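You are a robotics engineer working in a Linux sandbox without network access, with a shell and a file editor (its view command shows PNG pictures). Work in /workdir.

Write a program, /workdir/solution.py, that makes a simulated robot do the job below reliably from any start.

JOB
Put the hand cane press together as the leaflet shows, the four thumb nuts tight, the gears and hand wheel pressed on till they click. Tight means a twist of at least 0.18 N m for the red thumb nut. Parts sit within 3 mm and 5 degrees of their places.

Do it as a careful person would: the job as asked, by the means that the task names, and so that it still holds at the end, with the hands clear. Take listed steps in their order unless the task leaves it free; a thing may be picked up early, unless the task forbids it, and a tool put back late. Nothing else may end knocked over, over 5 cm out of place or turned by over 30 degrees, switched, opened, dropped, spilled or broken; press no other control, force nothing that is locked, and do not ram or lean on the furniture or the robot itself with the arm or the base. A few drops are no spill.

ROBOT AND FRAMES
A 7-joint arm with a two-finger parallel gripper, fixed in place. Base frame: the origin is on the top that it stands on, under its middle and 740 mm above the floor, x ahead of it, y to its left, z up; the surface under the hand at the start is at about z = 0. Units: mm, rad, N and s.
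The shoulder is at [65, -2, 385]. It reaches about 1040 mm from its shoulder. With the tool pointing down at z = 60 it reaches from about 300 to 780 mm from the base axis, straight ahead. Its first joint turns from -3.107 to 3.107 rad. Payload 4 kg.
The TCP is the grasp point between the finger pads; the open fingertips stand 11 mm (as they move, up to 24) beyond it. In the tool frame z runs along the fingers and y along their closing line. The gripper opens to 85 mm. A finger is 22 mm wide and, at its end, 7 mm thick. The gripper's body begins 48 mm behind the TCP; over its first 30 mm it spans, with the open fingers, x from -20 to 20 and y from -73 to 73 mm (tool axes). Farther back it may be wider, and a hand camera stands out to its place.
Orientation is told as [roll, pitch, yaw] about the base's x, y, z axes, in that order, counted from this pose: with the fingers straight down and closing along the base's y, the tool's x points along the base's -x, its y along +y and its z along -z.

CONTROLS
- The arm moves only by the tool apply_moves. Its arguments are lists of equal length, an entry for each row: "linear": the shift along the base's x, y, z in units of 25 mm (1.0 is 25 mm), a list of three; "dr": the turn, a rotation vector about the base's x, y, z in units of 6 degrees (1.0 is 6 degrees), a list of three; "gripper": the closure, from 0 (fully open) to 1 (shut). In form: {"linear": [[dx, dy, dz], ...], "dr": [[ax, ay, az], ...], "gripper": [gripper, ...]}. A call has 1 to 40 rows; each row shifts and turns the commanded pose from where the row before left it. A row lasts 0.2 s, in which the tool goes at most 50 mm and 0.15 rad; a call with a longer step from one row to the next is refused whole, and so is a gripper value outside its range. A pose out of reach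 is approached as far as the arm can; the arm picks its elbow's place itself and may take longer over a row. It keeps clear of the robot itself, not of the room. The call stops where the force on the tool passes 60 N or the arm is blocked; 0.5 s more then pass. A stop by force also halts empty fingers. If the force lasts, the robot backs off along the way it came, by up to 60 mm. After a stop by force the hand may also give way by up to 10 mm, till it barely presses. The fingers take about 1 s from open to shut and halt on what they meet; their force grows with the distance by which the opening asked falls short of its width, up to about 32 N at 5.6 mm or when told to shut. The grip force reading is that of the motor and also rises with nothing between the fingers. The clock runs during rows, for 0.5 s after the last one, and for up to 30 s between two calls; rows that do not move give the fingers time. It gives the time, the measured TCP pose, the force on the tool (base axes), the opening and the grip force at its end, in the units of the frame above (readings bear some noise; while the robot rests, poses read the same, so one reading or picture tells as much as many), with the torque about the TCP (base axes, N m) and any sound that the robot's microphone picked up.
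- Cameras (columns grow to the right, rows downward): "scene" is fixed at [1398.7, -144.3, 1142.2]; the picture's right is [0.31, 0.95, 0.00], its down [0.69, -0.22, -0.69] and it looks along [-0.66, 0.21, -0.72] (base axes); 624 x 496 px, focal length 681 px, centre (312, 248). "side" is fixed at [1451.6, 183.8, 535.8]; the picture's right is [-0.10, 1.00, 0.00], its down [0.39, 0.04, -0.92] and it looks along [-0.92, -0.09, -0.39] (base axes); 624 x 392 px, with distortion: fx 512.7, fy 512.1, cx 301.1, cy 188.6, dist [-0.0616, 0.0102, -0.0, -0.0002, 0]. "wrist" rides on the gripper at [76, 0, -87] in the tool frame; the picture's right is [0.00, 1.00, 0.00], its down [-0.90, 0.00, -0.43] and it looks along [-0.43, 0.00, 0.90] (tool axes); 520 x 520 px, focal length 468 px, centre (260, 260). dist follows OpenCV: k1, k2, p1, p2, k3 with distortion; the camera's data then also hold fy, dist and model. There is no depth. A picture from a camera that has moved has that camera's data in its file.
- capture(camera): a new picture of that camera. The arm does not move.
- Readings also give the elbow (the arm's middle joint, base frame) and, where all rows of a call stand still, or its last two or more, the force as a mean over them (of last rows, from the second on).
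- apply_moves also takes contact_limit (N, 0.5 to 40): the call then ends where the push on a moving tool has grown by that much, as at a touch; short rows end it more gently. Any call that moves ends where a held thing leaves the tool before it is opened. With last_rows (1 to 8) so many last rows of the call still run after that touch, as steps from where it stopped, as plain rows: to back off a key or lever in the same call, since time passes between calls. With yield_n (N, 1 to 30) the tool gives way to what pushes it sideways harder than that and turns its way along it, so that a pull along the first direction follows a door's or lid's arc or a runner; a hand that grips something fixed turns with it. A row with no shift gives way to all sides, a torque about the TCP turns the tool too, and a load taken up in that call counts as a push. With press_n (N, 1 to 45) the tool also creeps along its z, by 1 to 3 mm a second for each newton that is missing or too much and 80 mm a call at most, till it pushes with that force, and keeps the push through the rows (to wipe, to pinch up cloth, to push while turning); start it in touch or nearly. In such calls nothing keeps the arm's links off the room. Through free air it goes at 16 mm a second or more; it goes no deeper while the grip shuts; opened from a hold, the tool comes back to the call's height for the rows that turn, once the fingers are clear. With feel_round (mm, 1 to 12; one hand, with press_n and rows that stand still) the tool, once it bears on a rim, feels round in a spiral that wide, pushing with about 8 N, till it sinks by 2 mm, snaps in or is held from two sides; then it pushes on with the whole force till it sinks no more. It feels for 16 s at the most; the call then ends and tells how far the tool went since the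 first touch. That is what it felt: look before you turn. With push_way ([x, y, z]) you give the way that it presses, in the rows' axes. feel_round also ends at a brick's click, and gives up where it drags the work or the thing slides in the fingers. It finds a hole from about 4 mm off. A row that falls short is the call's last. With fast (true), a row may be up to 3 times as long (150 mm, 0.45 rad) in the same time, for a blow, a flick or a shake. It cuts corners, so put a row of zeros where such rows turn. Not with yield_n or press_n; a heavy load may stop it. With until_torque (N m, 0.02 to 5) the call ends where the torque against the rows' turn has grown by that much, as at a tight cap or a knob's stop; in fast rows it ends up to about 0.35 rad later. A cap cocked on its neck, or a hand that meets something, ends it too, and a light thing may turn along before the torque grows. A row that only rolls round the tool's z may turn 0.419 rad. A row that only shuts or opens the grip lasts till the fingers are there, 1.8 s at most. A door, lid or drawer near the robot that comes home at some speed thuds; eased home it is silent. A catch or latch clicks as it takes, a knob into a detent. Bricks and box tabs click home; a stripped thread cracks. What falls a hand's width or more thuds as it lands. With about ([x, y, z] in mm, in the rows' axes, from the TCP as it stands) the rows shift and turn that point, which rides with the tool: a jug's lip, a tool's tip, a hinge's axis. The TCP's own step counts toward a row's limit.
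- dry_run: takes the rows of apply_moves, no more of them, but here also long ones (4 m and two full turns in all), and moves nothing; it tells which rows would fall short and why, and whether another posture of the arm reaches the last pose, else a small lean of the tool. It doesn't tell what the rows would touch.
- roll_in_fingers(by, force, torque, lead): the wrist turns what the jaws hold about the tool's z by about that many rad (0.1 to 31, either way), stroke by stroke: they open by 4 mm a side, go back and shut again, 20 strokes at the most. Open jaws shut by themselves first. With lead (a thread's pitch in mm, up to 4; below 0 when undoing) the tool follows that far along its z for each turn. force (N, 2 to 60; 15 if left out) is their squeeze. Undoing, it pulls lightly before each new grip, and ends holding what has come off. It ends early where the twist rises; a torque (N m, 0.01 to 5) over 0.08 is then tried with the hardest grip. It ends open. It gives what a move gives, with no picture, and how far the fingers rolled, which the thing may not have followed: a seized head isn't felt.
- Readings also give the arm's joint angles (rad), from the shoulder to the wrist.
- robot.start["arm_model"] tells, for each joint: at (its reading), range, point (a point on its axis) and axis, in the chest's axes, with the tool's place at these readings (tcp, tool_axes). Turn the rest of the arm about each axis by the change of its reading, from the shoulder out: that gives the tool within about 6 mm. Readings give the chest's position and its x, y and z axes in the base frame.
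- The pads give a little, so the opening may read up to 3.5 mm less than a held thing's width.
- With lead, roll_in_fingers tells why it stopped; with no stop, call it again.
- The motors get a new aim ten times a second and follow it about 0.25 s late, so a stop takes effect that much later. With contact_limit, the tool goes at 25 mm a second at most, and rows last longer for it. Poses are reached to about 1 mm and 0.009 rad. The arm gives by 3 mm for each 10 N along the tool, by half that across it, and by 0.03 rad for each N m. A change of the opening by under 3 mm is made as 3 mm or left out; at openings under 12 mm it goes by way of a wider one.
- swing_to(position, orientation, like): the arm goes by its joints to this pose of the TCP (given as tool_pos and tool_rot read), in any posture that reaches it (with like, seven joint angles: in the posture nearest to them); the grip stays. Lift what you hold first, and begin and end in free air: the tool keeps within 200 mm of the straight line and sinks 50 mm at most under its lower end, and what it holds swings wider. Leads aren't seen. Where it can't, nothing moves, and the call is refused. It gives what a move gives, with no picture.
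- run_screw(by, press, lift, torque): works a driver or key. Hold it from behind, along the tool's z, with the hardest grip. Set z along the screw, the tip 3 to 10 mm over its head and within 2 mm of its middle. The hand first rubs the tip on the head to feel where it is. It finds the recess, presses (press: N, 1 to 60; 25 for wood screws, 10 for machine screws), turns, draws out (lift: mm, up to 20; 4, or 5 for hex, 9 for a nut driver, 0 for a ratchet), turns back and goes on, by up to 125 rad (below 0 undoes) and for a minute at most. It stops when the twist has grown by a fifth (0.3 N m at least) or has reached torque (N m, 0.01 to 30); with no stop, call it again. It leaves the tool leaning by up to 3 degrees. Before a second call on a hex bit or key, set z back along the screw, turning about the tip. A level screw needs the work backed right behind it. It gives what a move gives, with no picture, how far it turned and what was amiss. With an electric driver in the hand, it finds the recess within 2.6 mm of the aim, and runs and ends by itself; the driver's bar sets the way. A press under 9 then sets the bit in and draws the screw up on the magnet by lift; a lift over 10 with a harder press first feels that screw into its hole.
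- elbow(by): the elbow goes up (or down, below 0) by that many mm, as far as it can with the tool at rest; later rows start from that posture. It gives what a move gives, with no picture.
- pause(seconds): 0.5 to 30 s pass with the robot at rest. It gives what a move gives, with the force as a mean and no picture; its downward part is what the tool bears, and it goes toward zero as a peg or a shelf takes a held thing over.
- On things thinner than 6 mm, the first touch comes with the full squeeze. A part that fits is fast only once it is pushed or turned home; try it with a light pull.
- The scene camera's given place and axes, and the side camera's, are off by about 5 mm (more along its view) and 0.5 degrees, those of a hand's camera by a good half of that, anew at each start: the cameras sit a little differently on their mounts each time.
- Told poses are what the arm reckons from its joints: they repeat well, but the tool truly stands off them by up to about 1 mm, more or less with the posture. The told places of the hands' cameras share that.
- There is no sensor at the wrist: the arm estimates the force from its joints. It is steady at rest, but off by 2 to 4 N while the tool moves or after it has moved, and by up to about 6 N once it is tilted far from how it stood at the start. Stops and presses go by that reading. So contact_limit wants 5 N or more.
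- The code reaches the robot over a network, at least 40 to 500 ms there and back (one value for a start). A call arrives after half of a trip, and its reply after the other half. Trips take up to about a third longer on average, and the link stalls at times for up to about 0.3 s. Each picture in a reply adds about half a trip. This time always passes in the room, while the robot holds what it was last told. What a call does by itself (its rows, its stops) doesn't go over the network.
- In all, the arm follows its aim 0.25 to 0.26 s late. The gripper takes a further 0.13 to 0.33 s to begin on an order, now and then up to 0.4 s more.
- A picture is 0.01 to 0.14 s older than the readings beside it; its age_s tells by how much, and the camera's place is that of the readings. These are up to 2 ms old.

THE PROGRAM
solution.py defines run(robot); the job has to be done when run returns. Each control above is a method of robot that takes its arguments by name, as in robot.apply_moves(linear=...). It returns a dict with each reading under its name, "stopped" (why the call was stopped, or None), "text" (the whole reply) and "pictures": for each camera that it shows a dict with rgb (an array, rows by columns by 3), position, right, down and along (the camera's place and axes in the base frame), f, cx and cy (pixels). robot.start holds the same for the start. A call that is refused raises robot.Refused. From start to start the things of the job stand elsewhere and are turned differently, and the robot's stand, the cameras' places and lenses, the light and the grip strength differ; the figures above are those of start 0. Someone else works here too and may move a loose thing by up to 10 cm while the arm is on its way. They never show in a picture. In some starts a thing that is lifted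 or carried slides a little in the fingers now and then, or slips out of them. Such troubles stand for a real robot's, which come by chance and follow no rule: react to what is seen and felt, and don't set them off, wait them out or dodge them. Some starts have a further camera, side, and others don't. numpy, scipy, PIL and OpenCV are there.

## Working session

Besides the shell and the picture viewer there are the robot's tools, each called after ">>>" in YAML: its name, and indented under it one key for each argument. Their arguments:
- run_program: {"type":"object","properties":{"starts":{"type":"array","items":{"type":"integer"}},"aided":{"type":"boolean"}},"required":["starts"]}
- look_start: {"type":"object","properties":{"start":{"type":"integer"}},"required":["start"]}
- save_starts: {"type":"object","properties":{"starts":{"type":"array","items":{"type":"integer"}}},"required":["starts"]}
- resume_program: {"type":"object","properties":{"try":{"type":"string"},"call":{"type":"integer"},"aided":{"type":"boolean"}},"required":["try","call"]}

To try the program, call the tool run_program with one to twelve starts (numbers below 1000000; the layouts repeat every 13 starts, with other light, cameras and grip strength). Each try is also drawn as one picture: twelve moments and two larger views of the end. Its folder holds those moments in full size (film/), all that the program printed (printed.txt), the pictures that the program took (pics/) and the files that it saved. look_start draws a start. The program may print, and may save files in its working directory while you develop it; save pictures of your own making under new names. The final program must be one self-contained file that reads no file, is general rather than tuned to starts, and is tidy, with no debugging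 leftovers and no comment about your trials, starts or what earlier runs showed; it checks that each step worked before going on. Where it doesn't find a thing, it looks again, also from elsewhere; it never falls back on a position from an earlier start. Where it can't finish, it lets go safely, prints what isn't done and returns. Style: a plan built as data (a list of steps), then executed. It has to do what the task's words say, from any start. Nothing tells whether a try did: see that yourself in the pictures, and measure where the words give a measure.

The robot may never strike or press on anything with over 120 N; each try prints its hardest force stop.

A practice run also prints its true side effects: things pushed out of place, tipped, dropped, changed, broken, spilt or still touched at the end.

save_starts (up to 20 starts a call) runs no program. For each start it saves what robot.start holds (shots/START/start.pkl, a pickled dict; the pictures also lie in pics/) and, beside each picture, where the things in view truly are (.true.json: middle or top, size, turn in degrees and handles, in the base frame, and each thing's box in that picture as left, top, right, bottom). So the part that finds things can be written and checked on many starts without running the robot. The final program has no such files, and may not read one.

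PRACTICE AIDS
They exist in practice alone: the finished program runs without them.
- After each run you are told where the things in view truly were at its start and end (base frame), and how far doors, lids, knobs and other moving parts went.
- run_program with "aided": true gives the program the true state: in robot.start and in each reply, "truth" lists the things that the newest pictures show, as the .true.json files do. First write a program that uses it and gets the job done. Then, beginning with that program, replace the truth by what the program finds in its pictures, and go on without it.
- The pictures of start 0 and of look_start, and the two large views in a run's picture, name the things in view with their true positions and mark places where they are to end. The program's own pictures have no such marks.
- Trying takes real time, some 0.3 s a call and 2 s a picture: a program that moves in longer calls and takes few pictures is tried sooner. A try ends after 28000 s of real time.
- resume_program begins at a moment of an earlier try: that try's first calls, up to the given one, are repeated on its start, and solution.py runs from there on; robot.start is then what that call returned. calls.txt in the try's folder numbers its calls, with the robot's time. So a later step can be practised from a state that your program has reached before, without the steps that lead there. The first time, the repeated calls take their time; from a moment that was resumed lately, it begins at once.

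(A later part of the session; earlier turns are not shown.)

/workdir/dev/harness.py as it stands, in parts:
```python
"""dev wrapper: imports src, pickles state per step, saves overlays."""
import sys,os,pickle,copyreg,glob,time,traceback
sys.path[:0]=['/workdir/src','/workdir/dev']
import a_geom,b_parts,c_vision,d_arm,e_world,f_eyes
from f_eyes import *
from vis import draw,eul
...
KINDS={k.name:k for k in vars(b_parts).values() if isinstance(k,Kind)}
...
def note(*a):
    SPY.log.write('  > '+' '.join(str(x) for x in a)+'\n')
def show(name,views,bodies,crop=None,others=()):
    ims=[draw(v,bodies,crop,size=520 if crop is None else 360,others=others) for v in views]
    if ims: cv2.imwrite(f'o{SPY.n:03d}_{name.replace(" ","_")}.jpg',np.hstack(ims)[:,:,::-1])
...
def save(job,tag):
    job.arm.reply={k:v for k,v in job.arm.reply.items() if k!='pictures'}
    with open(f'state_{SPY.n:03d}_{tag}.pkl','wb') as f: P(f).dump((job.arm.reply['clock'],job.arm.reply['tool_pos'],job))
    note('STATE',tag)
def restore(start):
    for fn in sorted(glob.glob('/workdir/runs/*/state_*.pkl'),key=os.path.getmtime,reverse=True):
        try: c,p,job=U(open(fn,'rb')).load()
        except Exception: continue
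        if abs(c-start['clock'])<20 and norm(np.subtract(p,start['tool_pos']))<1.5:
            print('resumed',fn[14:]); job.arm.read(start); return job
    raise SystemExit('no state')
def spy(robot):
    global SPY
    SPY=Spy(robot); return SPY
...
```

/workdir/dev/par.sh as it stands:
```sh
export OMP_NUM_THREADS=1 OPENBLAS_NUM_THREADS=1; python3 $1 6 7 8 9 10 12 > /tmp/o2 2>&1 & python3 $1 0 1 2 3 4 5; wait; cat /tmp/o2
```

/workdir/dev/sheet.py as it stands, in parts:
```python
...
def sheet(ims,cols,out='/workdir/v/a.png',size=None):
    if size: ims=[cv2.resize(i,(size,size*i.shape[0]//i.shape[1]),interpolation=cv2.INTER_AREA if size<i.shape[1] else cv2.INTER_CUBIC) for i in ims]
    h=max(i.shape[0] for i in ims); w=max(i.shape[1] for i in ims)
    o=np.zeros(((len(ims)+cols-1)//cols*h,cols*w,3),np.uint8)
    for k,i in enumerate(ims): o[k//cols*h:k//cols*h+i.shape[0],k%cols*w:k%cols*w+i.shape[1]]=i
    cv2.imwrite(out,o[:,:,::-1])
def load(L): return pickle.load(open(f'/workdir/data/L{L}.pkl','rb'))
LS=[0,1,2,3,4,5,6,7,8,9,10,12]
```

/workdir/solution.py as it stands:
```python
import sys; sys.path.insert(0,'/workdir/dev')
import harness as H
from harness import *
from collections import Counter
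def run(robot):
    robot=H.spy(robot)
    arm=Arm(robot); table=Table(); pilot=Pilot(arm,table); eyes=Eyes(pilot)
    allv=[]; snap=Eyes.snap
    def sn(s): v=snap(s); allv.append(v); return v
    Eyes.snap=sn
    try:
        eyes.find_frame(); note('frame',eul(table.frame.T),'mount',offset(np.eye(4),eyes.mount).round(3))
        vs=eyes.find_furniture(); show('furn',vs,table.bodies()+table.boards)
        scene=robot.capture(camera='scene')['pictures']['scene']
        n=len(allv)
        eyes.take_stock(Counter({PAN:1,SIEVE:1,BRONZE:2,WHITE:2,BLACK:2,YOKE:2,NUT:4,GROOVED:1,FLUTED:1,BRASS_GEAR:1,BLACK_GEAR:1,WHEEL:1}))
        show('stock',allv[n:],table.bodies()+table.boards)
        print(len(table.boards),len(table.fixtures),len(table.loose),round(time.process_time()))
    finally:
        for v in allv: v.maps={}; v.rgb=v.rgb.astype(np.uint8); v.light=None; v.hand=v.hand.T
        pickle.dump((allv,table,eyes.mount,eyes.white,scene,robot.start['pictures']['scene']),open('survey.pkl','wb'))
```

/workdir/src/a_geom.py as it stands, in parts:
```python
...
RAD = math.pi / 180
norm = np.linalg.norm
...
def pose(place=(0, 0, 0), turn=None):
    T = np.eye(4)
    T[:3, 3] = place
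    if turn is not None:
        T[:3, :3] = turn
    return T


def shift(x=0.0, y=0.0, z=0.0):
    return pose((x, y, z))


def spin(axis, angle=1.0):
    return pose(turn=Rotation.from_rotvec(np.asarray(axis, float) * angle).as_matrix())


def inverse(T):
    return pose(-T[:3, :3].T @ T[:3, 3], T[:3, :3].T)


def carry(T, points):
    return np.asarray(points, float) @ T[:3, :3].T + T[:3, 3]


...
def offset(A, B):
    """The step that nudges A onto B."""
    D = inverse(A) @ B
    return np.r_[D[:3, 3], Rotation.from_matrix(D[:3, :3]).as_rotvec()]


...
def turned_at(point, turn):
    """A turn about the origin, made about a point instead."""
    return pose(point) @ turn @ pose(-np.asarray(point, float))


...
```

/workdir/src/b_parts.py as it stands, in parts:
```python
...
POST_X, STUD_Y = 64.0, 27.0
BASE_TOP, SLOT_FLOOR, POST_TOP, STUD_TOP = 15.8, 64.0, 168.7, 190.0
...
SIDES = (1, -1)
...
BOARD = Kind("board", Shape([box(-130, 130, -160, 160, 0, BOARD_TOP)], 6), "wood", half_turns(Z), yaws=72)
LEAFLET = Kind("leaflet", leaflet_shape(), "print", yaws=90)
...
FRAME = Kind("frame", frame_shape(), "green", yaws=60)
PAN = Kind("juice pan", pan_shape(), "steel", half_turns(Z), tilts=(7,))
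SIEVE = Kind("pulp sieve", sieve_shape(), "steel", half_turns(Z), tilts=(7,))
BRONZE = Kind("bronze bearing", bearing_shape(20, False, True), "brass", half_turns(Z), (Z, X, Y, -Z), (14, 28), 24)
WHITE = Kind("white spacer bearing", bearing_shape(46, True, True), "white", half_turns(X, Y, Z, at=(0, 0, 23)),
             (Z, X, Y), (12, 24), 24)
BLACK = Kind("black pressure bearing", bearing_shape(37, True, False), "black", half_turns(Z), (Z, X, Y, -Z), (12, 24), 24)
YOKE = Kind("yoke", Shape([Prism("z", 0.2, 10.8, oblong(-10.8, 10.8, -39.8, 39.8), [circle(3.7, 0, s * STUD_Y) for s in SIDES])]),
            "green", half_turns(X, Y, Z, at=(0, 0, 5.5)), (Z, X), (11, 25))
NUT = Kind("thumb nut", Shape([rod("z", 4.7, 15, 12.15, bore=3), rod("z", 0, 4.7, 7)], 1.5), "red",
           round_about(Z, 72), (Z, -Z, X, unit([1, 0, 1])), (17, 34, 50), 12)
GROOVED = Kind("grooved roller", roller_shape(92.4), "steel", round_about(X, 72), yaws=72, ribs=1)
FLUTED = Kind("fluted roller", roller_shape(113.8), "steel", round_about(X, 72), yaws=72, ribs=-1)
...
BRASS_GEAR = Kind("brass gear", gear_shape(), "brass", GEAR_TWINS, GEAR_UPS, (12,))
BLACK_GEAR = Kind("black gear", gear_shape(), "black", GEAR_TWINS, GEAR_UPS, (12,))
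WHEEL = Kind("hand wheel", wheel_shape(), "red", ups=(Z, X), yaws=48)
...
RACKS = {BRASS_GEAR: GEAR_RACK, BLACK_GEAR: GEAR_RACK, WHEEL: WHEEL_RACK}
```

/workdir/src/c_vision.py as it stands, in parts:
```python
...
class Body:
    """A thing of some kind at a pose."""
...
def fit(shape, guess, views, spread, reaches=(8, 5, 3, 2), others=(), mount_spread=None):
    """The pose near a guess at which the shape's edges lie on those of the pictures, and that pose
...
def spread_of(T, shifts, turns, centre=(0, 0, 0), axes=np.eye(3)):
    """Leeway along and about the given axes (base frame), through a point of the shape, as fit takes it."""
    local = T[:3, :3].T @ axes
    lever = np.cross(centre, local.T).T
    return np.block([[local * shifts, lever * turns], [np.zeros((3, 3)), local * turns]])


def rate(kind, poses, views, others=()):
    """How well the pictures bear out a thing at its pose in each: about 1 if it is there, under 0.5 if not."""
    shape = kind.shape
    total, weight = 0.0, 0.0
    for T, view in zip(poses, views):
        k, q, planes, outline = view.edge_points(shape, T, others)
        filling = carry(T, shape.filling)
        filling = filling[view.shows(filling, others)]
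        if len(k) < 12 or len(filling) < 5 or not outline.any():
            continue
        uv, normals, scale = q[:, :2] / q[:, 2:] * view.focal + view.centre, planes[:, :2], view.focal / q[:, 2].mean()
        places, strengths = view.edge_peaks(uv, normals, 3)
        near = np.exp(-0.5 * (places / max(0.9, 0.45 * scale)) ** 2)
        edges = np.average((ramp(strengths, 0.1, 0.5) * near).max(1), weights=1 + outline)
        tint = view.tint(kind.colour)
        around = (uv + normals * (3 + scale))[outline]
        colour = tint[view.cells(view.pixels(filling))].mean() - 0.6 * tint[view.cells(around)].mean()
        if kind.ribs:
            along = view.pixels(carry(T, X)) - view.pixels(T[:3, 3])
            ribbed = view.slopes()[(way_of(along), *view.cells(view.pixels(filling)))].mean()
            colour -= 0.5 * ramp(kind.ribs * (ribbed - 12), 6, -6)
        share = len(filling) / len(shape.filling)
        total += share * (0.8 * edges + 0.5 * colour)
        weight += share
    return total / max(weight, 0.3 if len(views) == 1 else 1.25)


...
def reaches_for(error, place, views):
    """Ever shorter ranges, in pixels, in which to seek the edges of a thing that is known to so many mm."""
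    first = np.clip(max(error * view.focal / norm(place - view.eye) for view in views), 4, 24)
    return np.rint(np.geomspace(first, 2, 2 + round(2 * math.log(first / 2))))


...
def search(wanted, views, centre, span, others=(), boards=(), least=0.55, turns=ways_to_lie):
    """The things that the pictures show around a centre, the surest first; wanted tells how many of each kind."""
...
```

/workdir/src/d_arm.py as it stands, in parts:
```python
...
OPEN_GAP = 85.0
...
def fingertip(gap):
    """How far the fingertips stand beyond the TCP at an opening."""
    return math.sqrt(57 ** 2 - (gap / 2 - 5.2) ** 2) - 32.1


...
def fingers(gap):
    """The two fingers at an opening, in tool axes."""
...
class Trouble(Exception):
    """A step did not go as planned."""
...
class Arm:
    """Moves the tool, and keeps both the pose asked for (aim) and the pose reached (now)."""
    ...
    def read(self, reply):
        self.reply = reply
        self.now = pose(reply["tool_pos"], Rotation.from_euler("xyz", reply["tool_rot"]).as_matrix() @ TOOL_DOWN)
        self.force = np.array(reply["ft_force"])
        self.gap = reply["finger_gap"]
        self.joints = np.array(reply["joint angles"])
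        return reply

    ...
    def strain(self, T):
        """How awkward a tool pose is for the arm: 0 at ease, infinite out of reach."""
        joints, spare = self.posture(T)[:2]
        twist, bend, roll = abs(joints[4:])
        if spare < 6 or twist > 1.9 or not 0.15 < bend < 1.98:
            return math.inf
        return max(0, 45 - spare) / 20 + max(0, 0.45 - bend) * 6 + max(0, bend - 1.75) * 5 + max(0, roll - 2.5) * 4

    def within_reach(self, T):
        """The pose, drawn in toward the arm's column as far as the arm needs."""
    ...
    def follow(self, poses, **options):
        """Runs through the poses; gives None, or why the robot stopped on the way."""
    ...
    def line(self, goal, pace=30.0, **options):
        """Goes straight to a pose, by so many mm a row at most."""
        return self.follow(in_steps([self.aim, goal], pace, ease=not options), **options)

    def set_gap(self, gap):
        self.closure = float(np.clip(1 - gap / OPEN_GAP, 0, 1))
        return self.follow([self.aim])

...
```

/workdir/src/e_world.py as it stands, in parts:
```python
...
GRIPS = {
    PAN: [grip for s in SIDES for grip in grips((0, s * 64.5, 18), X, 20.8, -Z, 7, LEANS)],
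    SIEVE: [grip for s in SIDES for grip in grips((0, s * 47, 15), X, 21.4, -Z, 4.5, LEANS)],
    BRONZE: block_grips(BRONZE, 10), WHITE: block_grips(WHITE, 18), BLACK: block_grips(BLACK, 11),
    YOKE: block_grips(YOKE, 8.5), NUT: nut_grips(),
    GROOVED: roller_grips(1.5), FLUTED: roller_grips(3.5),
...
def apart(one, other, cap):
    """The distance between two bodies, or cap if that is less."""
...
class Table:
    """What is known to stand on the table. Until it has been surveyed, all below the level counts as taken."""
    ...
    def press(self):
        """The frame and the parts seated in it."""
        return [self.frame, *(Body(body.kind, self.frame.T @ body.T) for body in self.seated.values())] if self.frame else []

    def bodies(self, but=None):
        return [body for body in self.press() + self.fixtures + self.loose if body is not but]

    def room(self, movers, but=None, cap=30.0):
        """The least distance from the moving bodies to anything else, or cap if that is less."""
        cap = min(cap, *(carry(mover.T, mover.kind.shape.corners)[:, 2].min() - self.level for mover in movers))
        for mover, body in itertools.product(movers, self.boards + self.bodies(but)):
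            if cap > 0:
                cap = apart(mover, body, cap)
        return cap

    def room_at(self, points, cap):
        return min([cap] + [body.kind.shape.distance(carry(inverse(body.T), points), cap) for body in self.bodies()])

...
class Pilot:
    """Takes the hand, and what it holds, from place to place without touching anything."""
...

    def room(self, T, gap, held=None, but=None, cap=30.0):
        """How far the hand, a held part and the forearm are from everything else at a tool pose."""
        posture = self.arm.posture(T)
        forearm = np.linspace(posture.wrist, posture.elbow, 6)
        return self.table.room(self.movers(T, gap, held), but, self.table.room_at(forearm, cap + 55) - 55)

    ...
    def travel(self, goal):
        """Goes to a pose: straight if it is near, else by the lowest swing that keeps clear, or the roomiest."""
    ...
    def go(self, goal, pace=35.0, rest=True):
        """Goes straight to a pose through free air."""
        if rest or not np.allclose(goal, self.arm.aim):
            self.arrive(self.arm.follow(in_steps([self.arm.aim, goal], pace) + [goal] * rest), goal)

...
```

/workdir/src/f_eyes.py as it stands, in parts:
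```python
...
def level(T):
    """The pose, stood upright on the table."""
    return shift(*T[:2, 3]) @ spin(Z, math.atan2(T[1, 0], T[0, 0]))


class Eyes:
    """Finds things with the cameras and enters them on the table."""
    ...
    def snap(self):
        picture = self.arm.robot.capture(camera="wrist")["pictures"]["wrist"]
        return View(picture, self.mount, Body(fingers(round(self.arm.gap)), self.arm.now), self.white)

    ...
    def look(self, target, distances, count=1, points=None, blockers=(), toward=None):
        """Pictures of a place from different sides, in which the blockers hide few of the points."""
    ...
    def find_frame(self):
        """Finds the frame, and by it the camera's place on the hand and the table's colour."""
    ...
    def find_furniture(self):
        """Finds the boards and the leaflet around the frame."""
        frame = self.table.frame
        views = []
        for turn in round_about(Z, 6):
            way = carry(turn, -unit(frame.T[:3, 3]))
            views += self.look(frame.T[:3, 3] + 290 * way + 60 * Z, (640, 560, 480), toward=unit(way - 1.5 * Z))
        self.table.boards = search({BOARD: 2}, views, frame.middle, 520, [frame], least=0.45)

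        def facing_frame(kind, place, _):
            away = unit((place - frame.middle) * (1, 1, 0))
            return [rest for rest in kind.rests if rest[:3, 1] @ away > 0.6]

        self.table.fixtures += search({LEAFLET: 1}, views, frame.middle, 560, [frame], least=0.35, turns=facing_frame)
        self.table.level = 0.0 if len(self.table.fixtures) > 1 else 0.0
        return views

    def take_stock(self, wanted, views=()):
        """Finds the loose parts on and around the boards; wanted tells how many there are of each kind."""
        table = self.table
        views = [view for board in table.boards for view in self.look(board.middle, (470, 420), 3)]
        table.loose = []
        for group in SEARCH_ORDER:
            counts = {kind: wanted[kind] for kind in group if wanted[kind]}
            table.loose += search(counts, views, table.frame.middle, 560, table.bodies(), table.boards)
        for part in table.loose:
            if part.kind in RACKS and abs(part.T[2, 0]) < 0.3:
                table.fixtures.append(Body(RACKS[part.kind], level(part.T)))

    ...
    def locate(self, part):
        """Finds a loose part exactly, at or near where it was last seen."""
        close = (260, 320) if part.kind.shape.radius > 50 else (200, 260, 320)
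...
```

```bash
cd /workdir && sed -i 's/ramp(kind.ribs \* (ribbed - 12), 6, -6)/ramp(kind.ribs * (ribbed - 5.5), 2.5, -2.5)/' src/c_vision.py && python - <<'EOF'
p='src/f_eyes.py'; s=open(p).read()
s=s.replace('''        self.table.level = 0.0 if len(self.table.fixtures) > 1 else 0.0
''','''        self.table.level = 0.0
''')
s=s.replace('''        table.loose = []
''','''        table.boards = search({BOARD: 2}, views, table.frame.middle, 520, [table.frame], least=0.45)
        table.loose = []
''')
s=s.replace("def take_stock(self, wanted, views=()):","def take_stock(self, wanted):")
s+='''
    def refit(self, body, views, others, leeway, tilt):
        """A body that is known to a few mm, fitted anew; leeway is in mm along the base's axes."""
        shape = body.kind.shape
        spread = spread_of(body.T, leeway, [tilt, tilt, max(tilt, max(leeway) / 100)], shape.middle)
        T, poses = fit(shape, body.T, views, spread, reaches_for(2 * max(leeway), body.middle, views), others)
        return Body(body.kind, T, rate(body.kind, poses, views, others))

    def held_part(self, view, others):
        """The held part as a picture shows it: where it was last known, or slid in the fingers."""
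        tool, held = self.arm.now, self.pilot.held
        kind, pivot = held.kind, carry(inverse(held.T), (0, 0, fingertip(self.arm.gap) - 6))
        best = Body(kind, tool @ held.T)
        for slides, tips in (((0,), (0,)), ((-4, 0, 4, 8), (-0.3, -0.15, 0, 0.15, 0.3))):
            for down, aside, tip in itertools.product(slides, slides[:3], tips):
                guess = tool @ shift(aside, 0, down) @ held.T @ turned_at(pivot, spin(held.T[1, :3], tip))
                spread = spread_of(guess, [2, 0.5, 2], [0.015, 0.06, 0.015], pivot, tool[:3, :3])
                T, poses = fit(kind.shape, guess, [view], spread, (14, 9, 6, 4, 3, 2), others)
                best = max(best, Body(kind, T, rate(kind, poses, [view], others)), key=lambda body: body.rating)
            if best.rating > 0.75:
                break
        return best
'''
open(p,'w').write(s)
EOF
cat > src/g_job.py <<'EOF'
from f_eyes import *  # part

# ----------------------------------------------------------------------- job

HOVER = 40.0


class Step(NamedTuple):
    """One part to mount. Its seat and the way out of it are in the frame's axes; going in, the part is
    free till it is `lead` mm from the seat, and it slides home by itself from `drop` mm."""
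    name: str
    kind: Kind
    seat: np.ndarray
    method: str
    out: np.ndarray
    lead: float
    clear: float
    drop: float = 0.0


class Choice(NamedTuple):
    """How a part is taken: the grip, the opening to come with, and the part's pose where it is to go."""
    grip: Grip
    gap: float
    target: np.ndarray


def back(T, distance):
    return T @ shift(z=-distance)


def pinch(room):
    """The cost of having only so much room."""
    return math.inf if room < 0.3 else max(0, 6 - room) ** 2 / 12


def cheapest(options, extra_cost, patience=400):
    """Of (cost, item) pairs, the item that is cheapest with its extra cost, which is slow to reckon."""
    best, least = None, math.inf
    for cost, item in sorted(options, key=lambda option: option[0])[:patience]:
        if cost >= least:
            break
        cost += extra_cost(item)
        if cost < least:
            best, least = item, cost
    return least, best


class Job:
    """Carries out the steps."""

    def __init__(self, robot):
        self.arm, self.table = Arm(robot), Table()
        self.pilot = Pilot(self.arm, self.table)
        self.eyes = Eyes(self.pilot)

    def survey(self):
        self.eyes.find_frame()
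        self.eyes.find_furniture()
        self.eyes.take_stock(self.wanted())

    def wanted(self):
        return Counter(step.kind for step in PLAN if step.name not in self.table.seated)

    # Choosing a grip

    def pick_strain(self, part, grip):
        T = part.T @ grip.T
        if T[2, 2] > -0.45:
            return math.inf
        return grip.cost + max(self.arm.strain(P) for P in (T, back(T, HOVER), shift(z=25) @ T)) + (1 + T[2, 2]) * 2

    def pick_room(self, part, grip):
        """The cost of the lack of room for a grip, and the opening with which it is least."""
        T = part.T @ grip.T
        costs = []
        for spare in (9, 6, 3.5):
            gap = grip.width + 2 * spare
            room = self.pilot.room(T, gap, but=part, cap=6, floor=3)
            for P, width in ((T, grip.width), (back(T, 12), gap), (back(T, 25), gap), (back(T, HOVER), gap)):
                room = self.pilot.room(P, width, but=part, cap=room, floor=3) if room > 0 else room
            costs.append((pinch(room) + (9 - spare) / 6, gap))
            if room >= 5:
                break
        return min(costs)

    def mount_poses(self, step, T):
        """From a tool pose at the seat: the deepest pose that is needed, one on the way, and the one clear of the press."""
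        out = self.table.frame.T[:3, :3] @ step.out
        return [pose(out * distance) @ T for distance in np.linspace(step.drop, step.clear, 5)]

    def mount_strain(self, step, T):
        if T[2, 2] > -0.4:
            return math.inf
        return max(self.arm.strain(P) for P in self.mount_poses(step, T)[::4]) + (1 + T[2, 2]) * 2

    def mount_room(self, step, T, width):
        room = 6.0
        for P in self.mount_poses(step, T):
            for gap in (width, width + 10):
                room = self.pilot.room(P, gap, cap=room) if room > 0 else room
        return pinch(room)

    def seat_of(self, step):
        return self.table.frame.T @ step.seat

    def mount_choice(self, part, step):
        """The best way to take a part straight to its seat, and its cost."""
        twins = step.kind.twins[::3] if len(step.kind.twins) > 60 else step.kind.twins
        targets = self.seat_of(step) @ twins
        mount_strain = by_pose(lambda T: self.mount_strain(step, T))
        options = []
        for grip in GRIPS[part.kind]:
            cost = self.pick_strain(part, grip) if grip.mounts else math.inf
            if cost < math.inf:
                options += [(cost + mount_strain(target @ grip.T), (grip, target)) for target in targets]
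        pick_room = functools.cache(lambda k: self.pick_room(part, grips[k]))
        grips = {id(grip): grip for grip in GRIPS[part.kind]}
        width = max(grip.width for grip in grips.values() if grip.mounts)
        mount_room = by_pose(lambda T: self.mount_room(step, T, width))

        def lack_of_room(option):
            cost = mount_room(option[1] @ option[0].T)
            return cost + pick_room(id(option[0]))[0] if cost < math.inf else cost

        cost, best = cheapest(options, lack_of_room, 5000)
        return cost, best and Choice(best[0], pick_room(id(best[0]))[1], best[1])

    # Taking a part

    def pick(self, part, choice):
        arm, pilot, table = self.arm, self.pilot, self.table
        arm.set_gap(choice.gap)
        pilot.travel(back(part.T @ choice.grip.T, HOVER))
        seen = self.eyes.refit(part, [self.eyes.snap()], table.bodies(part), [1, 1, 0.5], 0.015)
        note("hover", round(seen.rating, 2), offset(part.T, seen.T).round(2))
        if seen.rating < 0.55:
            raise Trouble("the part is no longer where it was")
        part.T = seen.T
        T = part.T @ choice.grip.T
        pilot.go(back(T, 20), rest=False)
        if arm.line(T, 5, contact_limit=9) and offset(arm.now, T)[2] > 2.5:
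            pilot.go(back(T, HOVER))
            raise Trouble("the fingers met something")
        arm.set_gap(0)
        note("gripped", arm.gap, choice.grip.width, offset(T, arm.now).round(2))
        if abs(arm.gap - choice.grip.width + 1) > 3.5:
            arm.set_gap(choice.gap)
            pilot.go(back(T, HOVER))
            raise Trouble("the grip is not on the part")
        table.loose.remove(part)
        pilot.held = Body(part.kind, inverse(arm.now) @ part.T)
        pilot.held.T[1, 3] = inverse(choice.grip.T)[1, 3]
        pilot.go(arm.within_reach(shift(z=45) @ T), 15)

    def let_go(self, spare=5.0, away=None):
        arm = self.arm
        self.pilot.held = None
        arm.set_gap(arm.gap + 1 + 2 * spare)

    # Mounting a part

    def sight(self, step, target):
        """The tool pose that has the held part in its seat, from a picture of both it and the frame."""
        table, pilot = self.table, self.pilot
        view = self.eyes.snap()
        held = self.eyes.held_part(view, table.press())
        frame = self.eyes.refit(table.frame, [view], table.press()[1:] + [held], [1.2, 1.2, 0.5], 0.002)
        note("sight", round(held.rating, 2), offset(self.arm.now @ pilot.held.T, held.T).round(2), round(frame.rating, 2), offset(table.frame.T, frame.T).round(3))
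        show("sight", [view], [held, frame], others=[held] + table.press()[1:])
        pilot.held = Body(held.kind, inverse(self.arm.now) @ held.T)
        return frame.T @ inverse(table.frame.T) @ target @ inverse(pilot.held.T)

    def bring(self, step, target):
        """Brings the held part to where it enters its guides; gives the tool pose that has it in its seat."""
        out = self.table.frame.T[:3, :3] @ step.out
        self.pilot.travel(pose(out * step.clear) @ target @ inverse(self.pilot.held.T))
        home = self.sight(step, target)
        self.pilot.go(pose(out * step.clear) @ home, rest=False)
        self.pilot.go(pose(out * (step.lead + 5)) @ home, 15)
        return self.sight(step, target), out

    def enter(self, step, home, out):
        """Moves the held part into its guides, feeling for them if it has to."""
        arm = self.arm
        self.pilot.go(pose(out * (step.lead + 2.5)) @ home)
        note("entry", offset(pose(out * (step.lead + 2.5)) @ home, arm.now).round(2))
        inside = max(step.lead - 8, 0)
        stopped = arm.line(pose(out * inside) @ home, 3, contact_limit=7)
        short = (arm.now[:3, 3] - home[:3, 3]) @ out
        note("entered", stopped, round(short, 1), "lead", step.lead)
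        if stopped and short > step.lead - 2.5:
            arm.follow([arm.aim] * 3, press_n=8, feel_round=3, push_way=(-out).tolist())
            short = (arm.now[:3, 3] - home[:3, 3]) @ out
            note("felt", round(short, 1), offset(home, arm.now).round(2))
            if short > step.lead - 2.5:
                raise Trouble("the part does not go in")
            return pose(-short * out) @ arm.now
        return home

    def lay(self, step, target):
        """Lowers the held part into its seat and lets go."""
        arm = self.arm
        home, out = self.bring(step, target)
        home = self.enter(step, home, out)
        depth = next(depth for depth in np.arange(-2, step.clear, 2.0)
                     if self.pilot.room(pose(out * depth) @ home, arm.gap + 10, cap=3) > 1.5 or depth >= step.drop)
        stopped = arm.line(pose(out * depth) @ home, 5, contact_limit=7)
        note("laid", depth, stopped, offset(home, arm.now).round(2), arm.force)
        self.let_go()
        self.pilot.go(pose(out * step.clear) @ home)

    def check(self, step, target):
        """Looks whether a part is in its seat, and enters it there."""
        table, eyes = self.table, self.eyes
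        part, others = Body(step.kind, target), table.press()
        self.arm.set_gap(OPEN_GAP)
        table.seated[step.name] = Body(step.kind, inverse(table.frame.T) @ target)
        views = eyes.look(part.middle, (240, 300, 360), 2, carry(target, step.kind.shape.lifted[::7]), others)
        frame = eyes.refit(table.frame, views, table.press()[1:], [2, 2, 0.5], 0.002)
        part = eyes.refit(part, views, others, [2, 2, 2], 0.03)
        miss = offset(inverse(table.frame.T) @ target, inverse(frame.T) @ part.T)
        note("check", round(part.rating, 2), miss[:3].round(1), (miss[3:] / RAD).round(1), "frame", round(frame.rating, 2), offset(table.frame.T, frame.T).round(3))
        show("check", views, [part], part, others)
        table.frame.T = level(frame.T)
        table.seated[step.name] = Body(step.kind, inverse(frame.T) @ part.T)
        if part.rating < 0.5 or norm(miss[:3]) > 2.7:
            raise Trouble("the part is not in its seat")

    def mount(self, step):
        parts = [part for part in self.table.loose if part.kind is step.kind]
        part = min(parts, key=lambda part: self.mount_choice(part, step)[0])
        self.arm.set_gap(OPEN_GAP)
        if not self.eyes.locate(part):
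            raise Trouble("the part is not to be seen")
        cost, choice = self.mount_choice(part, step)
        if not choice:
            raise Trouble("no grip")
        note("choice", round(cost, 2), choice.gap, choice.grip.cost, (part.T @ choice.grip.T)[:3, 2].round(2), (inverse(self.table.frame.T) @ choice.target @ choice.grip.T)[:3, 2].round(2))
        self.pick(part, choice)
        getattr(self, step.method)(step, choice.target)
        self.check(step, choice.target)


def by_pose(function):
    """The function, with its results kept for poses that come again."""
    known = {}

    def recall(T):
        key = (T.round(1) + 0.0).tobytes()
        if key not in known:
            known[key] = function(T)
        return known[key]
    return recall


def in_slots(name, kind, height, drop=0.0):
    return [Step(f"{name}, {side} side", kind, shift(s * POST_X, 0, height), "lay", Z, POST_TOP - height, STUD_TOP + 14 - height, drop)
            for s, side in zip(SIDES, ("drive", "far"))]


PLAN = [
    Step("juice pan", PAN, shift(z=BASE_TOP), "lay", Z, 8, STUD_TOP + 14 - BASE_TOP),
    Step("pulp sieve", SIEVE, shift(z=32.2), "lay", Z, 6.5, STUD_TOP + 14 - 32.2),
    *in_slots("bronze bearing", BRONZE, SLOT_FLOOR, 30),
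    Step("grooved roller", GROOVED, shift(z=84), "lay", Z, 22, STUD_TOP + 25 - 84),
    *in_slots("white spacer bearing", WHITE, 84),
    Step("fluted roller", FLUTED, shift(z=130), "lay", Z, 22, STUD_TOP + 25 - 130),
    *in_slots("black pressure bearing", BLACK, 130),
    *[Step(f"yoke, {side} side", YOKE, shift(s * POST_X, 0, POST_TOP), "lay", Z, STUD_TOP - POST_TOP, 40)
      for s, side in zip(SIDES, ("drive", "far"))],
    *[Step(f"thumb nut {k + 1}", NUT, shift(s * POST_X, t * STUD_Y, 179.6), "screw", Z, STUD_TOP - 179.6, 35)
      for k, (s, t) in enumerate(((1, 1), (-1, -1), (1, -1), (-1, 1)))],
    Step("brass gear", BRASS_GEAR, shift(86.7, 0, 84), "press_on", X, 11.7, 45),
    Step("black gear", BLACK_GEAR, shift(86.7, 0, 130), "press_on", X, 33.1, 55),
    Step("hand wheel", WHEEL, shift(103, 0, 130), "press_on", X, 21.1, 45),
]
EOF
python - <<'EOF'
p='/workdir/src/e_world.py'; s=open(p).read()
s=s.replace('''    def room(self, movers, but=None, cap=30.0):
        """The least distance from the moving bodies to anything else, or cap if that is less."""
        cap = min(cap, *(carry(mover.T, mover.kind.shape.corners)[:, 2].min() - self.level for mover in movers))
        for mover, body in itertools.product(movers, self.boards + self.bodies(but)):
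            if cap > 0:
                cap = apart(mover, body, cap)
        return cap
''','''    def room(self, movers, but=None, cap=30.0, floor=1):
        """The least distance from the moving bodies to anything else, or cap if that is less.

        Distances to the table and the boards, whose heights are well known, count `floor` times.
        """
        for mover in movers:
            cap = min(cap, floor * (carry(mover.T, mover.kind.shape.corners)[:, 2].min() - self.level))
            for body in self.boards + self.bodies(but):
                if cap > 0:
                    times = floor if body.kind is BOARD else 1
                    cap = times * apart(mover, body, cap / times)
        return cap
''')
s=s.replace("def room(self, T, gap, held=None, but=None, cap=30.0):","def room(self, T, gap, held=None, but=None, cap=30.0, floor=1):")
s=s.replace("self.table.room_at(forearm, cap + 55) - 55)","self.table.room_at(forearm, cap + 55) - 55, floor)")
open(p,'w').write(s)
p='/workdir/dev/harness.py'; s=open(p).read()
s=s.replace("e_world,f_eyes\nfrom f_eyes import *","e_world,f_eyes,g_job\nfrom g_job import *").replace("import sys,os,","import os; os.environ['OPENBLAS_NUM_THREADS']='1'\nimport sys,")
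s+="g_job.note=f_eyes.note=e_world.note=note; g_job.show=f_eyes.show=show\n"
open(p,'w').write(s)
EOF
cat > dev/t_plan.py <<'EOF'
import sys; sys.path.insert(0,'/workdir/dev')
import harness as H
from harness import *
from sheet import load,LS
LEAF={0:(385.2,-54.9,139.7),2:(467.2,136.9,53.4),4:(425.8,138.8,42.5),5:(175,414,91.9),6:(179.8,430.4,97.9),7:(390.8,120.5,48.8),8:(182.4,326.1,90.1),9:(379.5,124.6,51.5),10:(411.6,-127,-.3)}
class R: pass
def mk(L):
    r=R(); r.start=load(L)['start']; j=Job(r); t=j.table
    bs,bo=pickle.load(open(f'/workdir/data/found{L}.pkl','rb'))
    t.frame=Body(FRAME,bs[0][1]); t.boards=[Body(BOARD,T) for T in bo]; t.loose=[Body(KINDS[n],T) for n,T in bs[1:]]; t.level=0
    if L in LEAF: t.fixtures.append(Body(LEAFLET,shift(*LEAF[L][:2])@spin(Z,LEAF[L][2]*RAD)))
    if L==1: t.fixtures.append(Body(LEAFLET,t.frame.T@spin(Z,-112.4*RAD)@spin(Z,-.3*RAD)@shift(81,171)))
    t.fixtures+=[Body(RACKS[p.kind],level(p.T)) for p in t.loose if p.kind in RACKS]
    return j
if __name__=='__main__':
  for L in map(int,sys.argv[1:]):
    j=mk(L); t=j.table; out=[]; t0=time.time()
    for st in PLAN:
        t1=time.time()
        c,ch,p=min(((*j.mount_choice(p,st),p) for p in t.loose if p.kind is st.kind),key=lambda x:x[0])
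        out.append(f"{st.name[:3]} {c:.1f}"+(f"({math.degrees(math.acos(-(p.T@ch.grip.T)[2,2])):.0f},{math.degrees(math.acos(-(ch.target@ch.grip.T)[2,2])):.0f})" if ch else '')+(f"[{time.time()-t1:.0f}s]" if time.time()-t1>4 else ''))
        t.loose.remove(p); t.seated[st.name]=Body(st.kind,st.seat)
    print(L,*out,round(time.time()-t0),flush=True)
EOF
bash dev/par.sh dev/t_survey.py 2>&1 | cut -c1-260; bash dev/par.sh dev/t_plan.py
```

```text
0 | [0.92, 0.83] | hand  98 | juice 83 | pulp  96 | flute 102 | groov 87 | yoke 109 97 | brass 92 | bronz 99 97 | black 86 | black 99 94 | thumb 115 114 114 107 !!5mm 46v44 | white 92 91 | 31
1 | [0.98, 0.89] | hand  96 | juice 86 | pulp  90 | flute 93 | groov 92 | yoke 110 107 | brass 98 | bronz 100 98 | black 94 | black 98 96 | thumb 115 115 114 112 | white 82 81 | 38
2 | [1.02, 0.91] | hand  106 | juice 100 | pulp  105 | flute 103 | groov 97 | yoke 118 116 | brass 107 | bronz 109 107 | black 103 | black 104 103 | thumb 120 117 117 115 | white 94 85 | 23
3 | [0.96, 0.86] | hand  106 | juice 102 | pulp  107 | flute 108 | groov 101 | yoke 116 115 | brass 103 | bronz 110 107 | black 100 | black 107 103 | thumb 118 118 118 115 | white 93 93 | 24
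4 | [0.94, 0.9] | hand  104 | juice 96 | pulp  101 | flute 103 | groov 100 | yoke 117 112 | brass 107 | bronz 112 108 | black 100 | black 110 104 | thumb 119 118 118 104 !!5mm 4v16 | white 94 92 | 20
5 | [0.97, 0.9] | hand  103 | juice 98 | pulp  97 | flute 104 | groov 99 | yoke 114 107 | brass 103 | bronz 101 101 | black 97 | black 103 103 | thumb 116 115 115 115 | white 89 85 | 37
6 | [1.02, 0.89] | hand  102 | juice 88 | pulp  104 | flute 100 | groov 96 | yoke 113 111 | brass 100 | bronz 104 92 | black 98 | black 104 99 | thumb 118 117 116 108 | white 86 76 | 39
7 | [0.86, 0.83] | hand  102 | juice 96 | pulp  105 | flute 100 | groov 98 | yoke 115 113 | brass 103 | bronz 109 99 | black 96 | black 109 98 | thumb 118 118 118 93 | white 92 91 | 22
8 | [0.97, 0.88] | hand  101 | juice 84 | pulp  85 | flute 101 | groov 92 | yoke 112 108 | brass 99 | bronz 99 97 | black 92 | black 96 93 | thumb 115 115 113 111 | white 80 67 | 43
9 | [0.98, 0.83] | hand  98 | juice 80 | pulp  86 | flute 96 | groov 88 | yoke 110 104 | brass 97 | bronz 96 96 | black 89 | black 94 91 | thumb 113 113 112 110 | white 76 70 | 44
10 | [1.05, 0.98] | hand  105 | juice 94 | pulp  106 | flute 97 | groov 96 | yoke 114 112 | brass 109 | bronz 110 109 | black 101 | black 108 105 | thumb 118 118 118 117 | white 95 91 | 20
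12 | [0.99, 0.87] | hand  96 | juice 84 | pulp  95 | flute 90 | groov 90 | yoke 109 105 | brass 98 | bronz 96 96 | black 88 | black 95 92 | thumb 115 115 114 103 !!3mm 7v0 | white 73 69 | 42
0 jui 0.2(1,0) pul 2.1(12,12) bro 1.0(22,0) bro 1.8(0,0) gro 0.7(18,10) whi 0.3(0,0) whi 2.1(0,0) flu 0.1(15,0) bla 0.2(0,0) bla 0.9(10,10) yok 0.3(0,0) yok inf thu 0.1(1,0) thu 0.1(1,0) thu 0.2(1,0) thu inf bra 1.4(25,25) bla 1.1(15,17) han 0.0(0,0) 8
1 jui inf pul 3.1(12,12) bro 1.8(0,0) bro inf gro 0.5(0,30) whi 1.3(0,0) whi 2.0(0,0) flu 0.1(0,15) bla 0.9(10,10) bla 0.9(10,10) yok 1.7(0,0) yok 1.9(0,0) thu 0.1(0,0) thu 0.1(1,0) thu inf thu inf bra 4.2(15,23) bla 2.4(15,31) han 1.1(27,27) 7
2 jui 1.4(0,0) pul 2.1(12,12) bro 0.7(0,0) bro 0.8(0,0) gro 0.0(0,0) whi 0.3(0,0) whi 0.8(0,0) flu 0.0(0,0) bla 0.2(0,0) bla 0.3(0,0) yok 0.4(11,0) yok 0.5(0,0) thu 0.2(16,0) thu inf thu inf thu inf bra 3.4(16,15) bla 2.1(15,17) han 2.3(45,45) 5
3 jui 0.6(12,12) pul 2.1(12,12) bro 0.3(1,0) bro 1.6(1,0) gro 0.9(0,0) whi 0.3(0,0) whi 1.2(0,0) flu 0.0(0,0) bla 0.2(0,0) bla 0.9(10,10) yok 0.4(0,0) yok 1.7(0,0) thu 0.1(2,0) thu 1.6(1,0) thu inf thu inf bra 1.2(25,25) bla 1.1(15,17) han 2.4(45,45) 4
4 jui 0.6(12,12) pul 3.1(12,12) bro 0.3(0,0) bro 1.1(0,0) gro 0.0(0,0) whi 0.3(0,0) whi 1.1(0,0) flu 0.0(0,0) bla 0.2(0,0) bla 0.8(10,10) yok 0.4(10,0) yok 0.9(0,0) thu 1.4(1,0) thu inf thu inf thu inf bra 1.3(15,15) bla 1.0(15,18) han 1.7(36,36) 4
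5 jui 1.6(12,12) pul 2.1(12,12) bro 1.8(0,0) bro inf gro 1.3(10,46) whi 0.9(0,0) whi inf flu 0.1(15,0) bla 0.9(10,10) bla 2.3(10,10) yok 0.4(11,0) yok 1.5(0,0) thu 0.1(1,0) thu 1.7(0,0) thu inf thu inf bra 1.4(15,15) bla 1.1(15,17) han 2.3(45,45) 5
6 jui 1.3(24,24) pul 2.2(12,12) bro 0.3(14,0) bro 1.7(0,0) gro 0.2(0,0) whi 0.3(0,0) whi 0.3(12,0) flu 0.0(0,0) bla 0.2(0,0) bla 0.9(10,10) yok 0.4(10,0) yok 1.0(0,0) thu inf thu inf thu inf thu inf bra 1.8(16,15) bla 1.1(15,17) han 2.3(45,45) 4
7 jui 0.6(12,12) pul 2.1(12,12) bro 0.3(15,0) bro 1.6(1,0) gro 0.0(0,0) whi 1.0(0,0) whi 1.5(0,0) flu 0.0(0,0) bla 0.2(0,0) bla 0.9(10,10) yok 0.9(0,0) yok 1.0(1,0) thu 0.1(2,0) thu 0.2(3,0) thu inf thu inf bra 1.1(16,15) bla 1.1(15,17) han 1.7(36,36) 5
8 jui 1.3(24,24) pul 2.9(12,12) bro 1.4(0,0) bro inf gro 0.8(10,10) whi 1.1(0,0) whi inf flu 0.0(0,0) bla 0.8(0,0) bla 1.1(10,10) yok 1.1(0,0) yok 1.6(0,0) thu 0.1(4,0) thu 1.0(1,0) thu 2.0(1,0) thu inf bra 5.6(16,17) bla 2.7(16,31) han 2.6(45,45) 6
9 jui 1.2(19,12) pul 2.1(12,12) bro 0.4(0,0) bro 0.9(2,0) gro 0.8(10,10) whi 0.3(0,0) whi 0.3(15,0) flu 0.0(0,0) bla 0.2(0,0) bla 1.9(10,10) yok 0.3(2,0) yok 1.9(0,0) thu 1.4(1,0) thu inf thu inf thu inf bra 1.7(14,15) bla 1.2(16,18) han 2.5(45,45) 3
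10 jui 1.4(24,24) pul 2.6(12,12) bro 0.5(0,0) bro 1.5(0,0) gro 0.0(0,0) whi 0.3(0,0) whi 1.3(0,0) flu 0.0(0,0) bla 0.2(0,0) bla 0.9(10,10) yok 0.4(12,0) yok 0.9(0,0) thu 0.1(1,0) thu 0.3(2,0) thu 0.9(0,0) thu inf bra 1.0(15,15) bla 1.1(15,18) han 2.2(31,31) 6
12 jui 2.5(36,36) pul 2.6(12,12) bro 2.5(0,0) bro inf gro 0.0(0,0) whi 0.3(12,0) whi 1.1(0,0) flu 0.0(0,0) bla 0.9(10,10) bla 2.4(10,10) yok 1.5(13,0) yok 1.9(10,10) thu 0.1(7,0) thu 2.0(0,0) thu inf thu inf bra 3.6(27,27) bla 1.2(16,18) han 1.7(36,36) 6
```

```bash
cd /workdir && cat > dev/s_dev.py <<'EOF'
import sys; sys.path.insert(0,'/workdir/dev')
import harness as H
from harness import *
def run(robot):
    robot=H.spy(robot); stop=open('/workdir/dev/stop.txt').read().strip()
    if robot.start['clock']>1: job=H.restore(robot.start)
    else:
        job=Job(robot); job.survey()
    for k,step in enumerate(PLAN):
        if step.name in job.table.seated: continue
        job.arm.follow([job.arm.aim]); H.save(job,f'{k:02d}')
        if stop and step.name.startswith(stop): break
        note('STEP',step.name)
        job.mount(step)
    print('cpu',round(time.process_time()))
EOF
cp dev/s_dev.py solution.py; echo "thumb" > dev/stop.txt
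```

```text
(no output)
```

>>> run_program:
  starts: [10]

```text
start 10: the program crashed; ended at 222 s after 90 calls; force stops 0; side effects: none; picture: runs/015_start10/film.png
truly, at the start (base frame, mm): green cane press frame middle [410.0, -361.0, 95.0], turned -169.0 degrees; steel juice pan middle [-1.0, -276.0, 20.0], turned -79.0 degrees; pulp sieve middle [177.0, -270.0, 19.0], turned 0.0 degrees; bronze bearing middle [5.0, -395.0, 18.0], turned 0.0 degrees; white spacer bearing middle [60.0, -395.0, 31.0], turned 0.0 degrees; black pressure bearing middle [164.0, -355.0, 27.0], turned -178.0 degrees; green yoke middle [168.0, -430.0, 14.0], turned 0.0 degrees; bronze bearing middle [5.0, -470.0, 18.0], turned 0.0 degrees; white spacer bearing middle [60.0, -470.0, 31.0], turned 0.0 degrees; black pressure bearing middle [115.0, -470.0, 27.0], turned 0.0 degrees; green yoke middle [18.0, -528.0, 11.0], turned 110.0 degrees; grooved short roller middle [683.0, -305.0, 30.0], turned 89.0 degrees; fluted long roller middle [693.0, -230.0, 30.0], turned 91.0 degrees; red thumb nut middle [566.0, -341.0, 16.0], turned 89.0 degrees; red thumb nut middle [542.0, -511.0, 8.0], turned -97.0 degrees; red thumb nut middle [593.0, -526.0, 9.0], turned -16.0 degrees
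truly, at the end (base frame, mm): green cane press frame middle [410.0, -361.0, 95.0], turned -169.0 degrees; steel juice pan middle [410.0, -359.0, 32.0], turned 11.0 degrees; pulp sieve middle [177.0, -270.0, 19.0], turned 0.0 degrees; bronze bearing middle [5.0, -395.0, 18.0], turned 0.0 degrees; white spacer bearing middle [60.0, -395.0, 31.0], turned 0.0 degrees; black pressure bearing middle [164.0, -355.0, 27.0], turned -178.0 degrees; green yoke middle [168.0, -430.0, 14.0], turned 0.0 degrees; bronze bearing middle [5.0, -470.0, 18.0], turned 0.0 degrees; white spacer bearing middle [60.0, -470.0, 31.0], turned 0.0 degrees; black pressure bearing middle [115.0, -470.0, 27.0], turned 0.0 degrees; green yoke middle [18.0, -528.0, 11.0], turned 110.0 degrees; grooved short roller middle [683.0, -305.0, 30.0], turned 89.0 degrees; fluted long roller middle [693.0, -230.0, 30.0], turned 91.0 degrees; red thumb nut middle [566.0, -341.0, 16.0], turned 89.0 degrees; red thumb nut middle [542.0, -511.0, 8.0], turned -97.0 degrees; red thumb nut middle [593.0, -526.0, 9.0], turned -16.0 degrees
Traceback (most recent call last):
  File "solution.py", line 14, in run
    job.mount(step)
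    ~~~~~~~~~^^^^^^
  File "/workdir/src/g_job.py", line 242, in mount
    self.check(step, choice.target)
    ~~~~~~~~~~^^^^^^^^^^^^^^^^^^^^^
  File "/workdir/src/g_job.py", line 228, in check
    raise Trouble("the part is not in its seat")
d_arm.Trouble: the part is not in its seat
```

```bash
cd /workdir; D=$(ls -d runs/* | tail -1); sed -n '/STEP/,$p' $D/log.txt | grep -v -e capture -e swing_to | grep -e '>' -e '^    ' -e limit | cut -c1-220 | head -90
```

```text
  > STEP juice pan
  > search [('juice pan', 0.83, [-1.4, -275.8, 7.6, 0.2, -0.2, 101.1])] 0.7s
  > choice 1.38 38.8 0.96 [ 0.4   0.08 -0.91] [-0.   -0.41 -0.91]
  > hover 0.81 [ 0.   -0.73  0.48 -0.01  0.01 -0.  ]
#67 t173.4 apply_moves 5 {'contact_limit': 9} p[-70.9, -289.2, 42.1] f[1.2, -1.3, 1.2] gap38.9/0.0 J-0.059,-0.3  
  > gripped 22.1 20.8 [-0.28  0.1   0.01  0.   -0.   -0.  ]
  > sight 0.75 [-1.05  0.03  1.09  0.    0.   -0.01] 0.99 [-0.612 -0.372 -0.035  0.001  0.001 -0.001]
  > sight 0.73 [-0.01 -0.04 -0.06  0.   -0.    0.  ] 1.04 [-0.898 -0.587  0.224  0.     0.002 -0.007]
  > entry [ 0.15 -0.59 -0.48  0.    0.    0.  ]
#79 t193.7 apply_moves 4 {'contact_limit': 7} p[424.2, -431.1, 50.8] f[1.7, -2.3, 1.8] gap22.1/35.5 J-0.016,-0.36  
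  > entered None 1.9 lead 8
#80 t194.5 apply_moves 1 {'contact_limit': 7} p[424.3, -431.1, 49.7] f[2.7, -0.4, 4.4] gap22.1/35.8 J-0.014,-0.36  
  > laid -2.0 None [-0.37 -0.17 -0.69  0.   -0.01  0.01] [ 2.7 -0.4  4.4]
  > check 0.9 [-0.2 -2.5  3.8] [-3.7 -0.  -0.5] frame 1.0 [-0.157 -0.065  0.06   0.    -0.001 -0.   ]
```

```bash
cd /workdir && ls runs/015_start10/*.jpg | tail -6; python - <<'EOF'
import cv2,glob,sys
sys.path.insert(0,'dev'); from sheet import sheet
f=sorted(glob.glob('runs/015_start10/o*sight.jpg'))+sorted(glob.glob('runs/015_start10/o*check.jpg'))
ims=[cv2.imread(x)[:,:,::-1] for x in f]
ims+=[cv2.imread(x)[:,:,::-1] for x in sorted(glob.glob('runs/015_start10/pics/*wrist.png'))[-2:]]
sheet(ims,3)
EOF
```

```text
runs/015_start10/o001_frame.jpg
runs/015_start10/o004_frame.jpg
runs/015_start10/o060_juice_pan.jpg
runs/015_start10/o074_sight.jpg
runs/015_start10/o077_sight.jpg
runs/015_start10/o090_check.jpg
```

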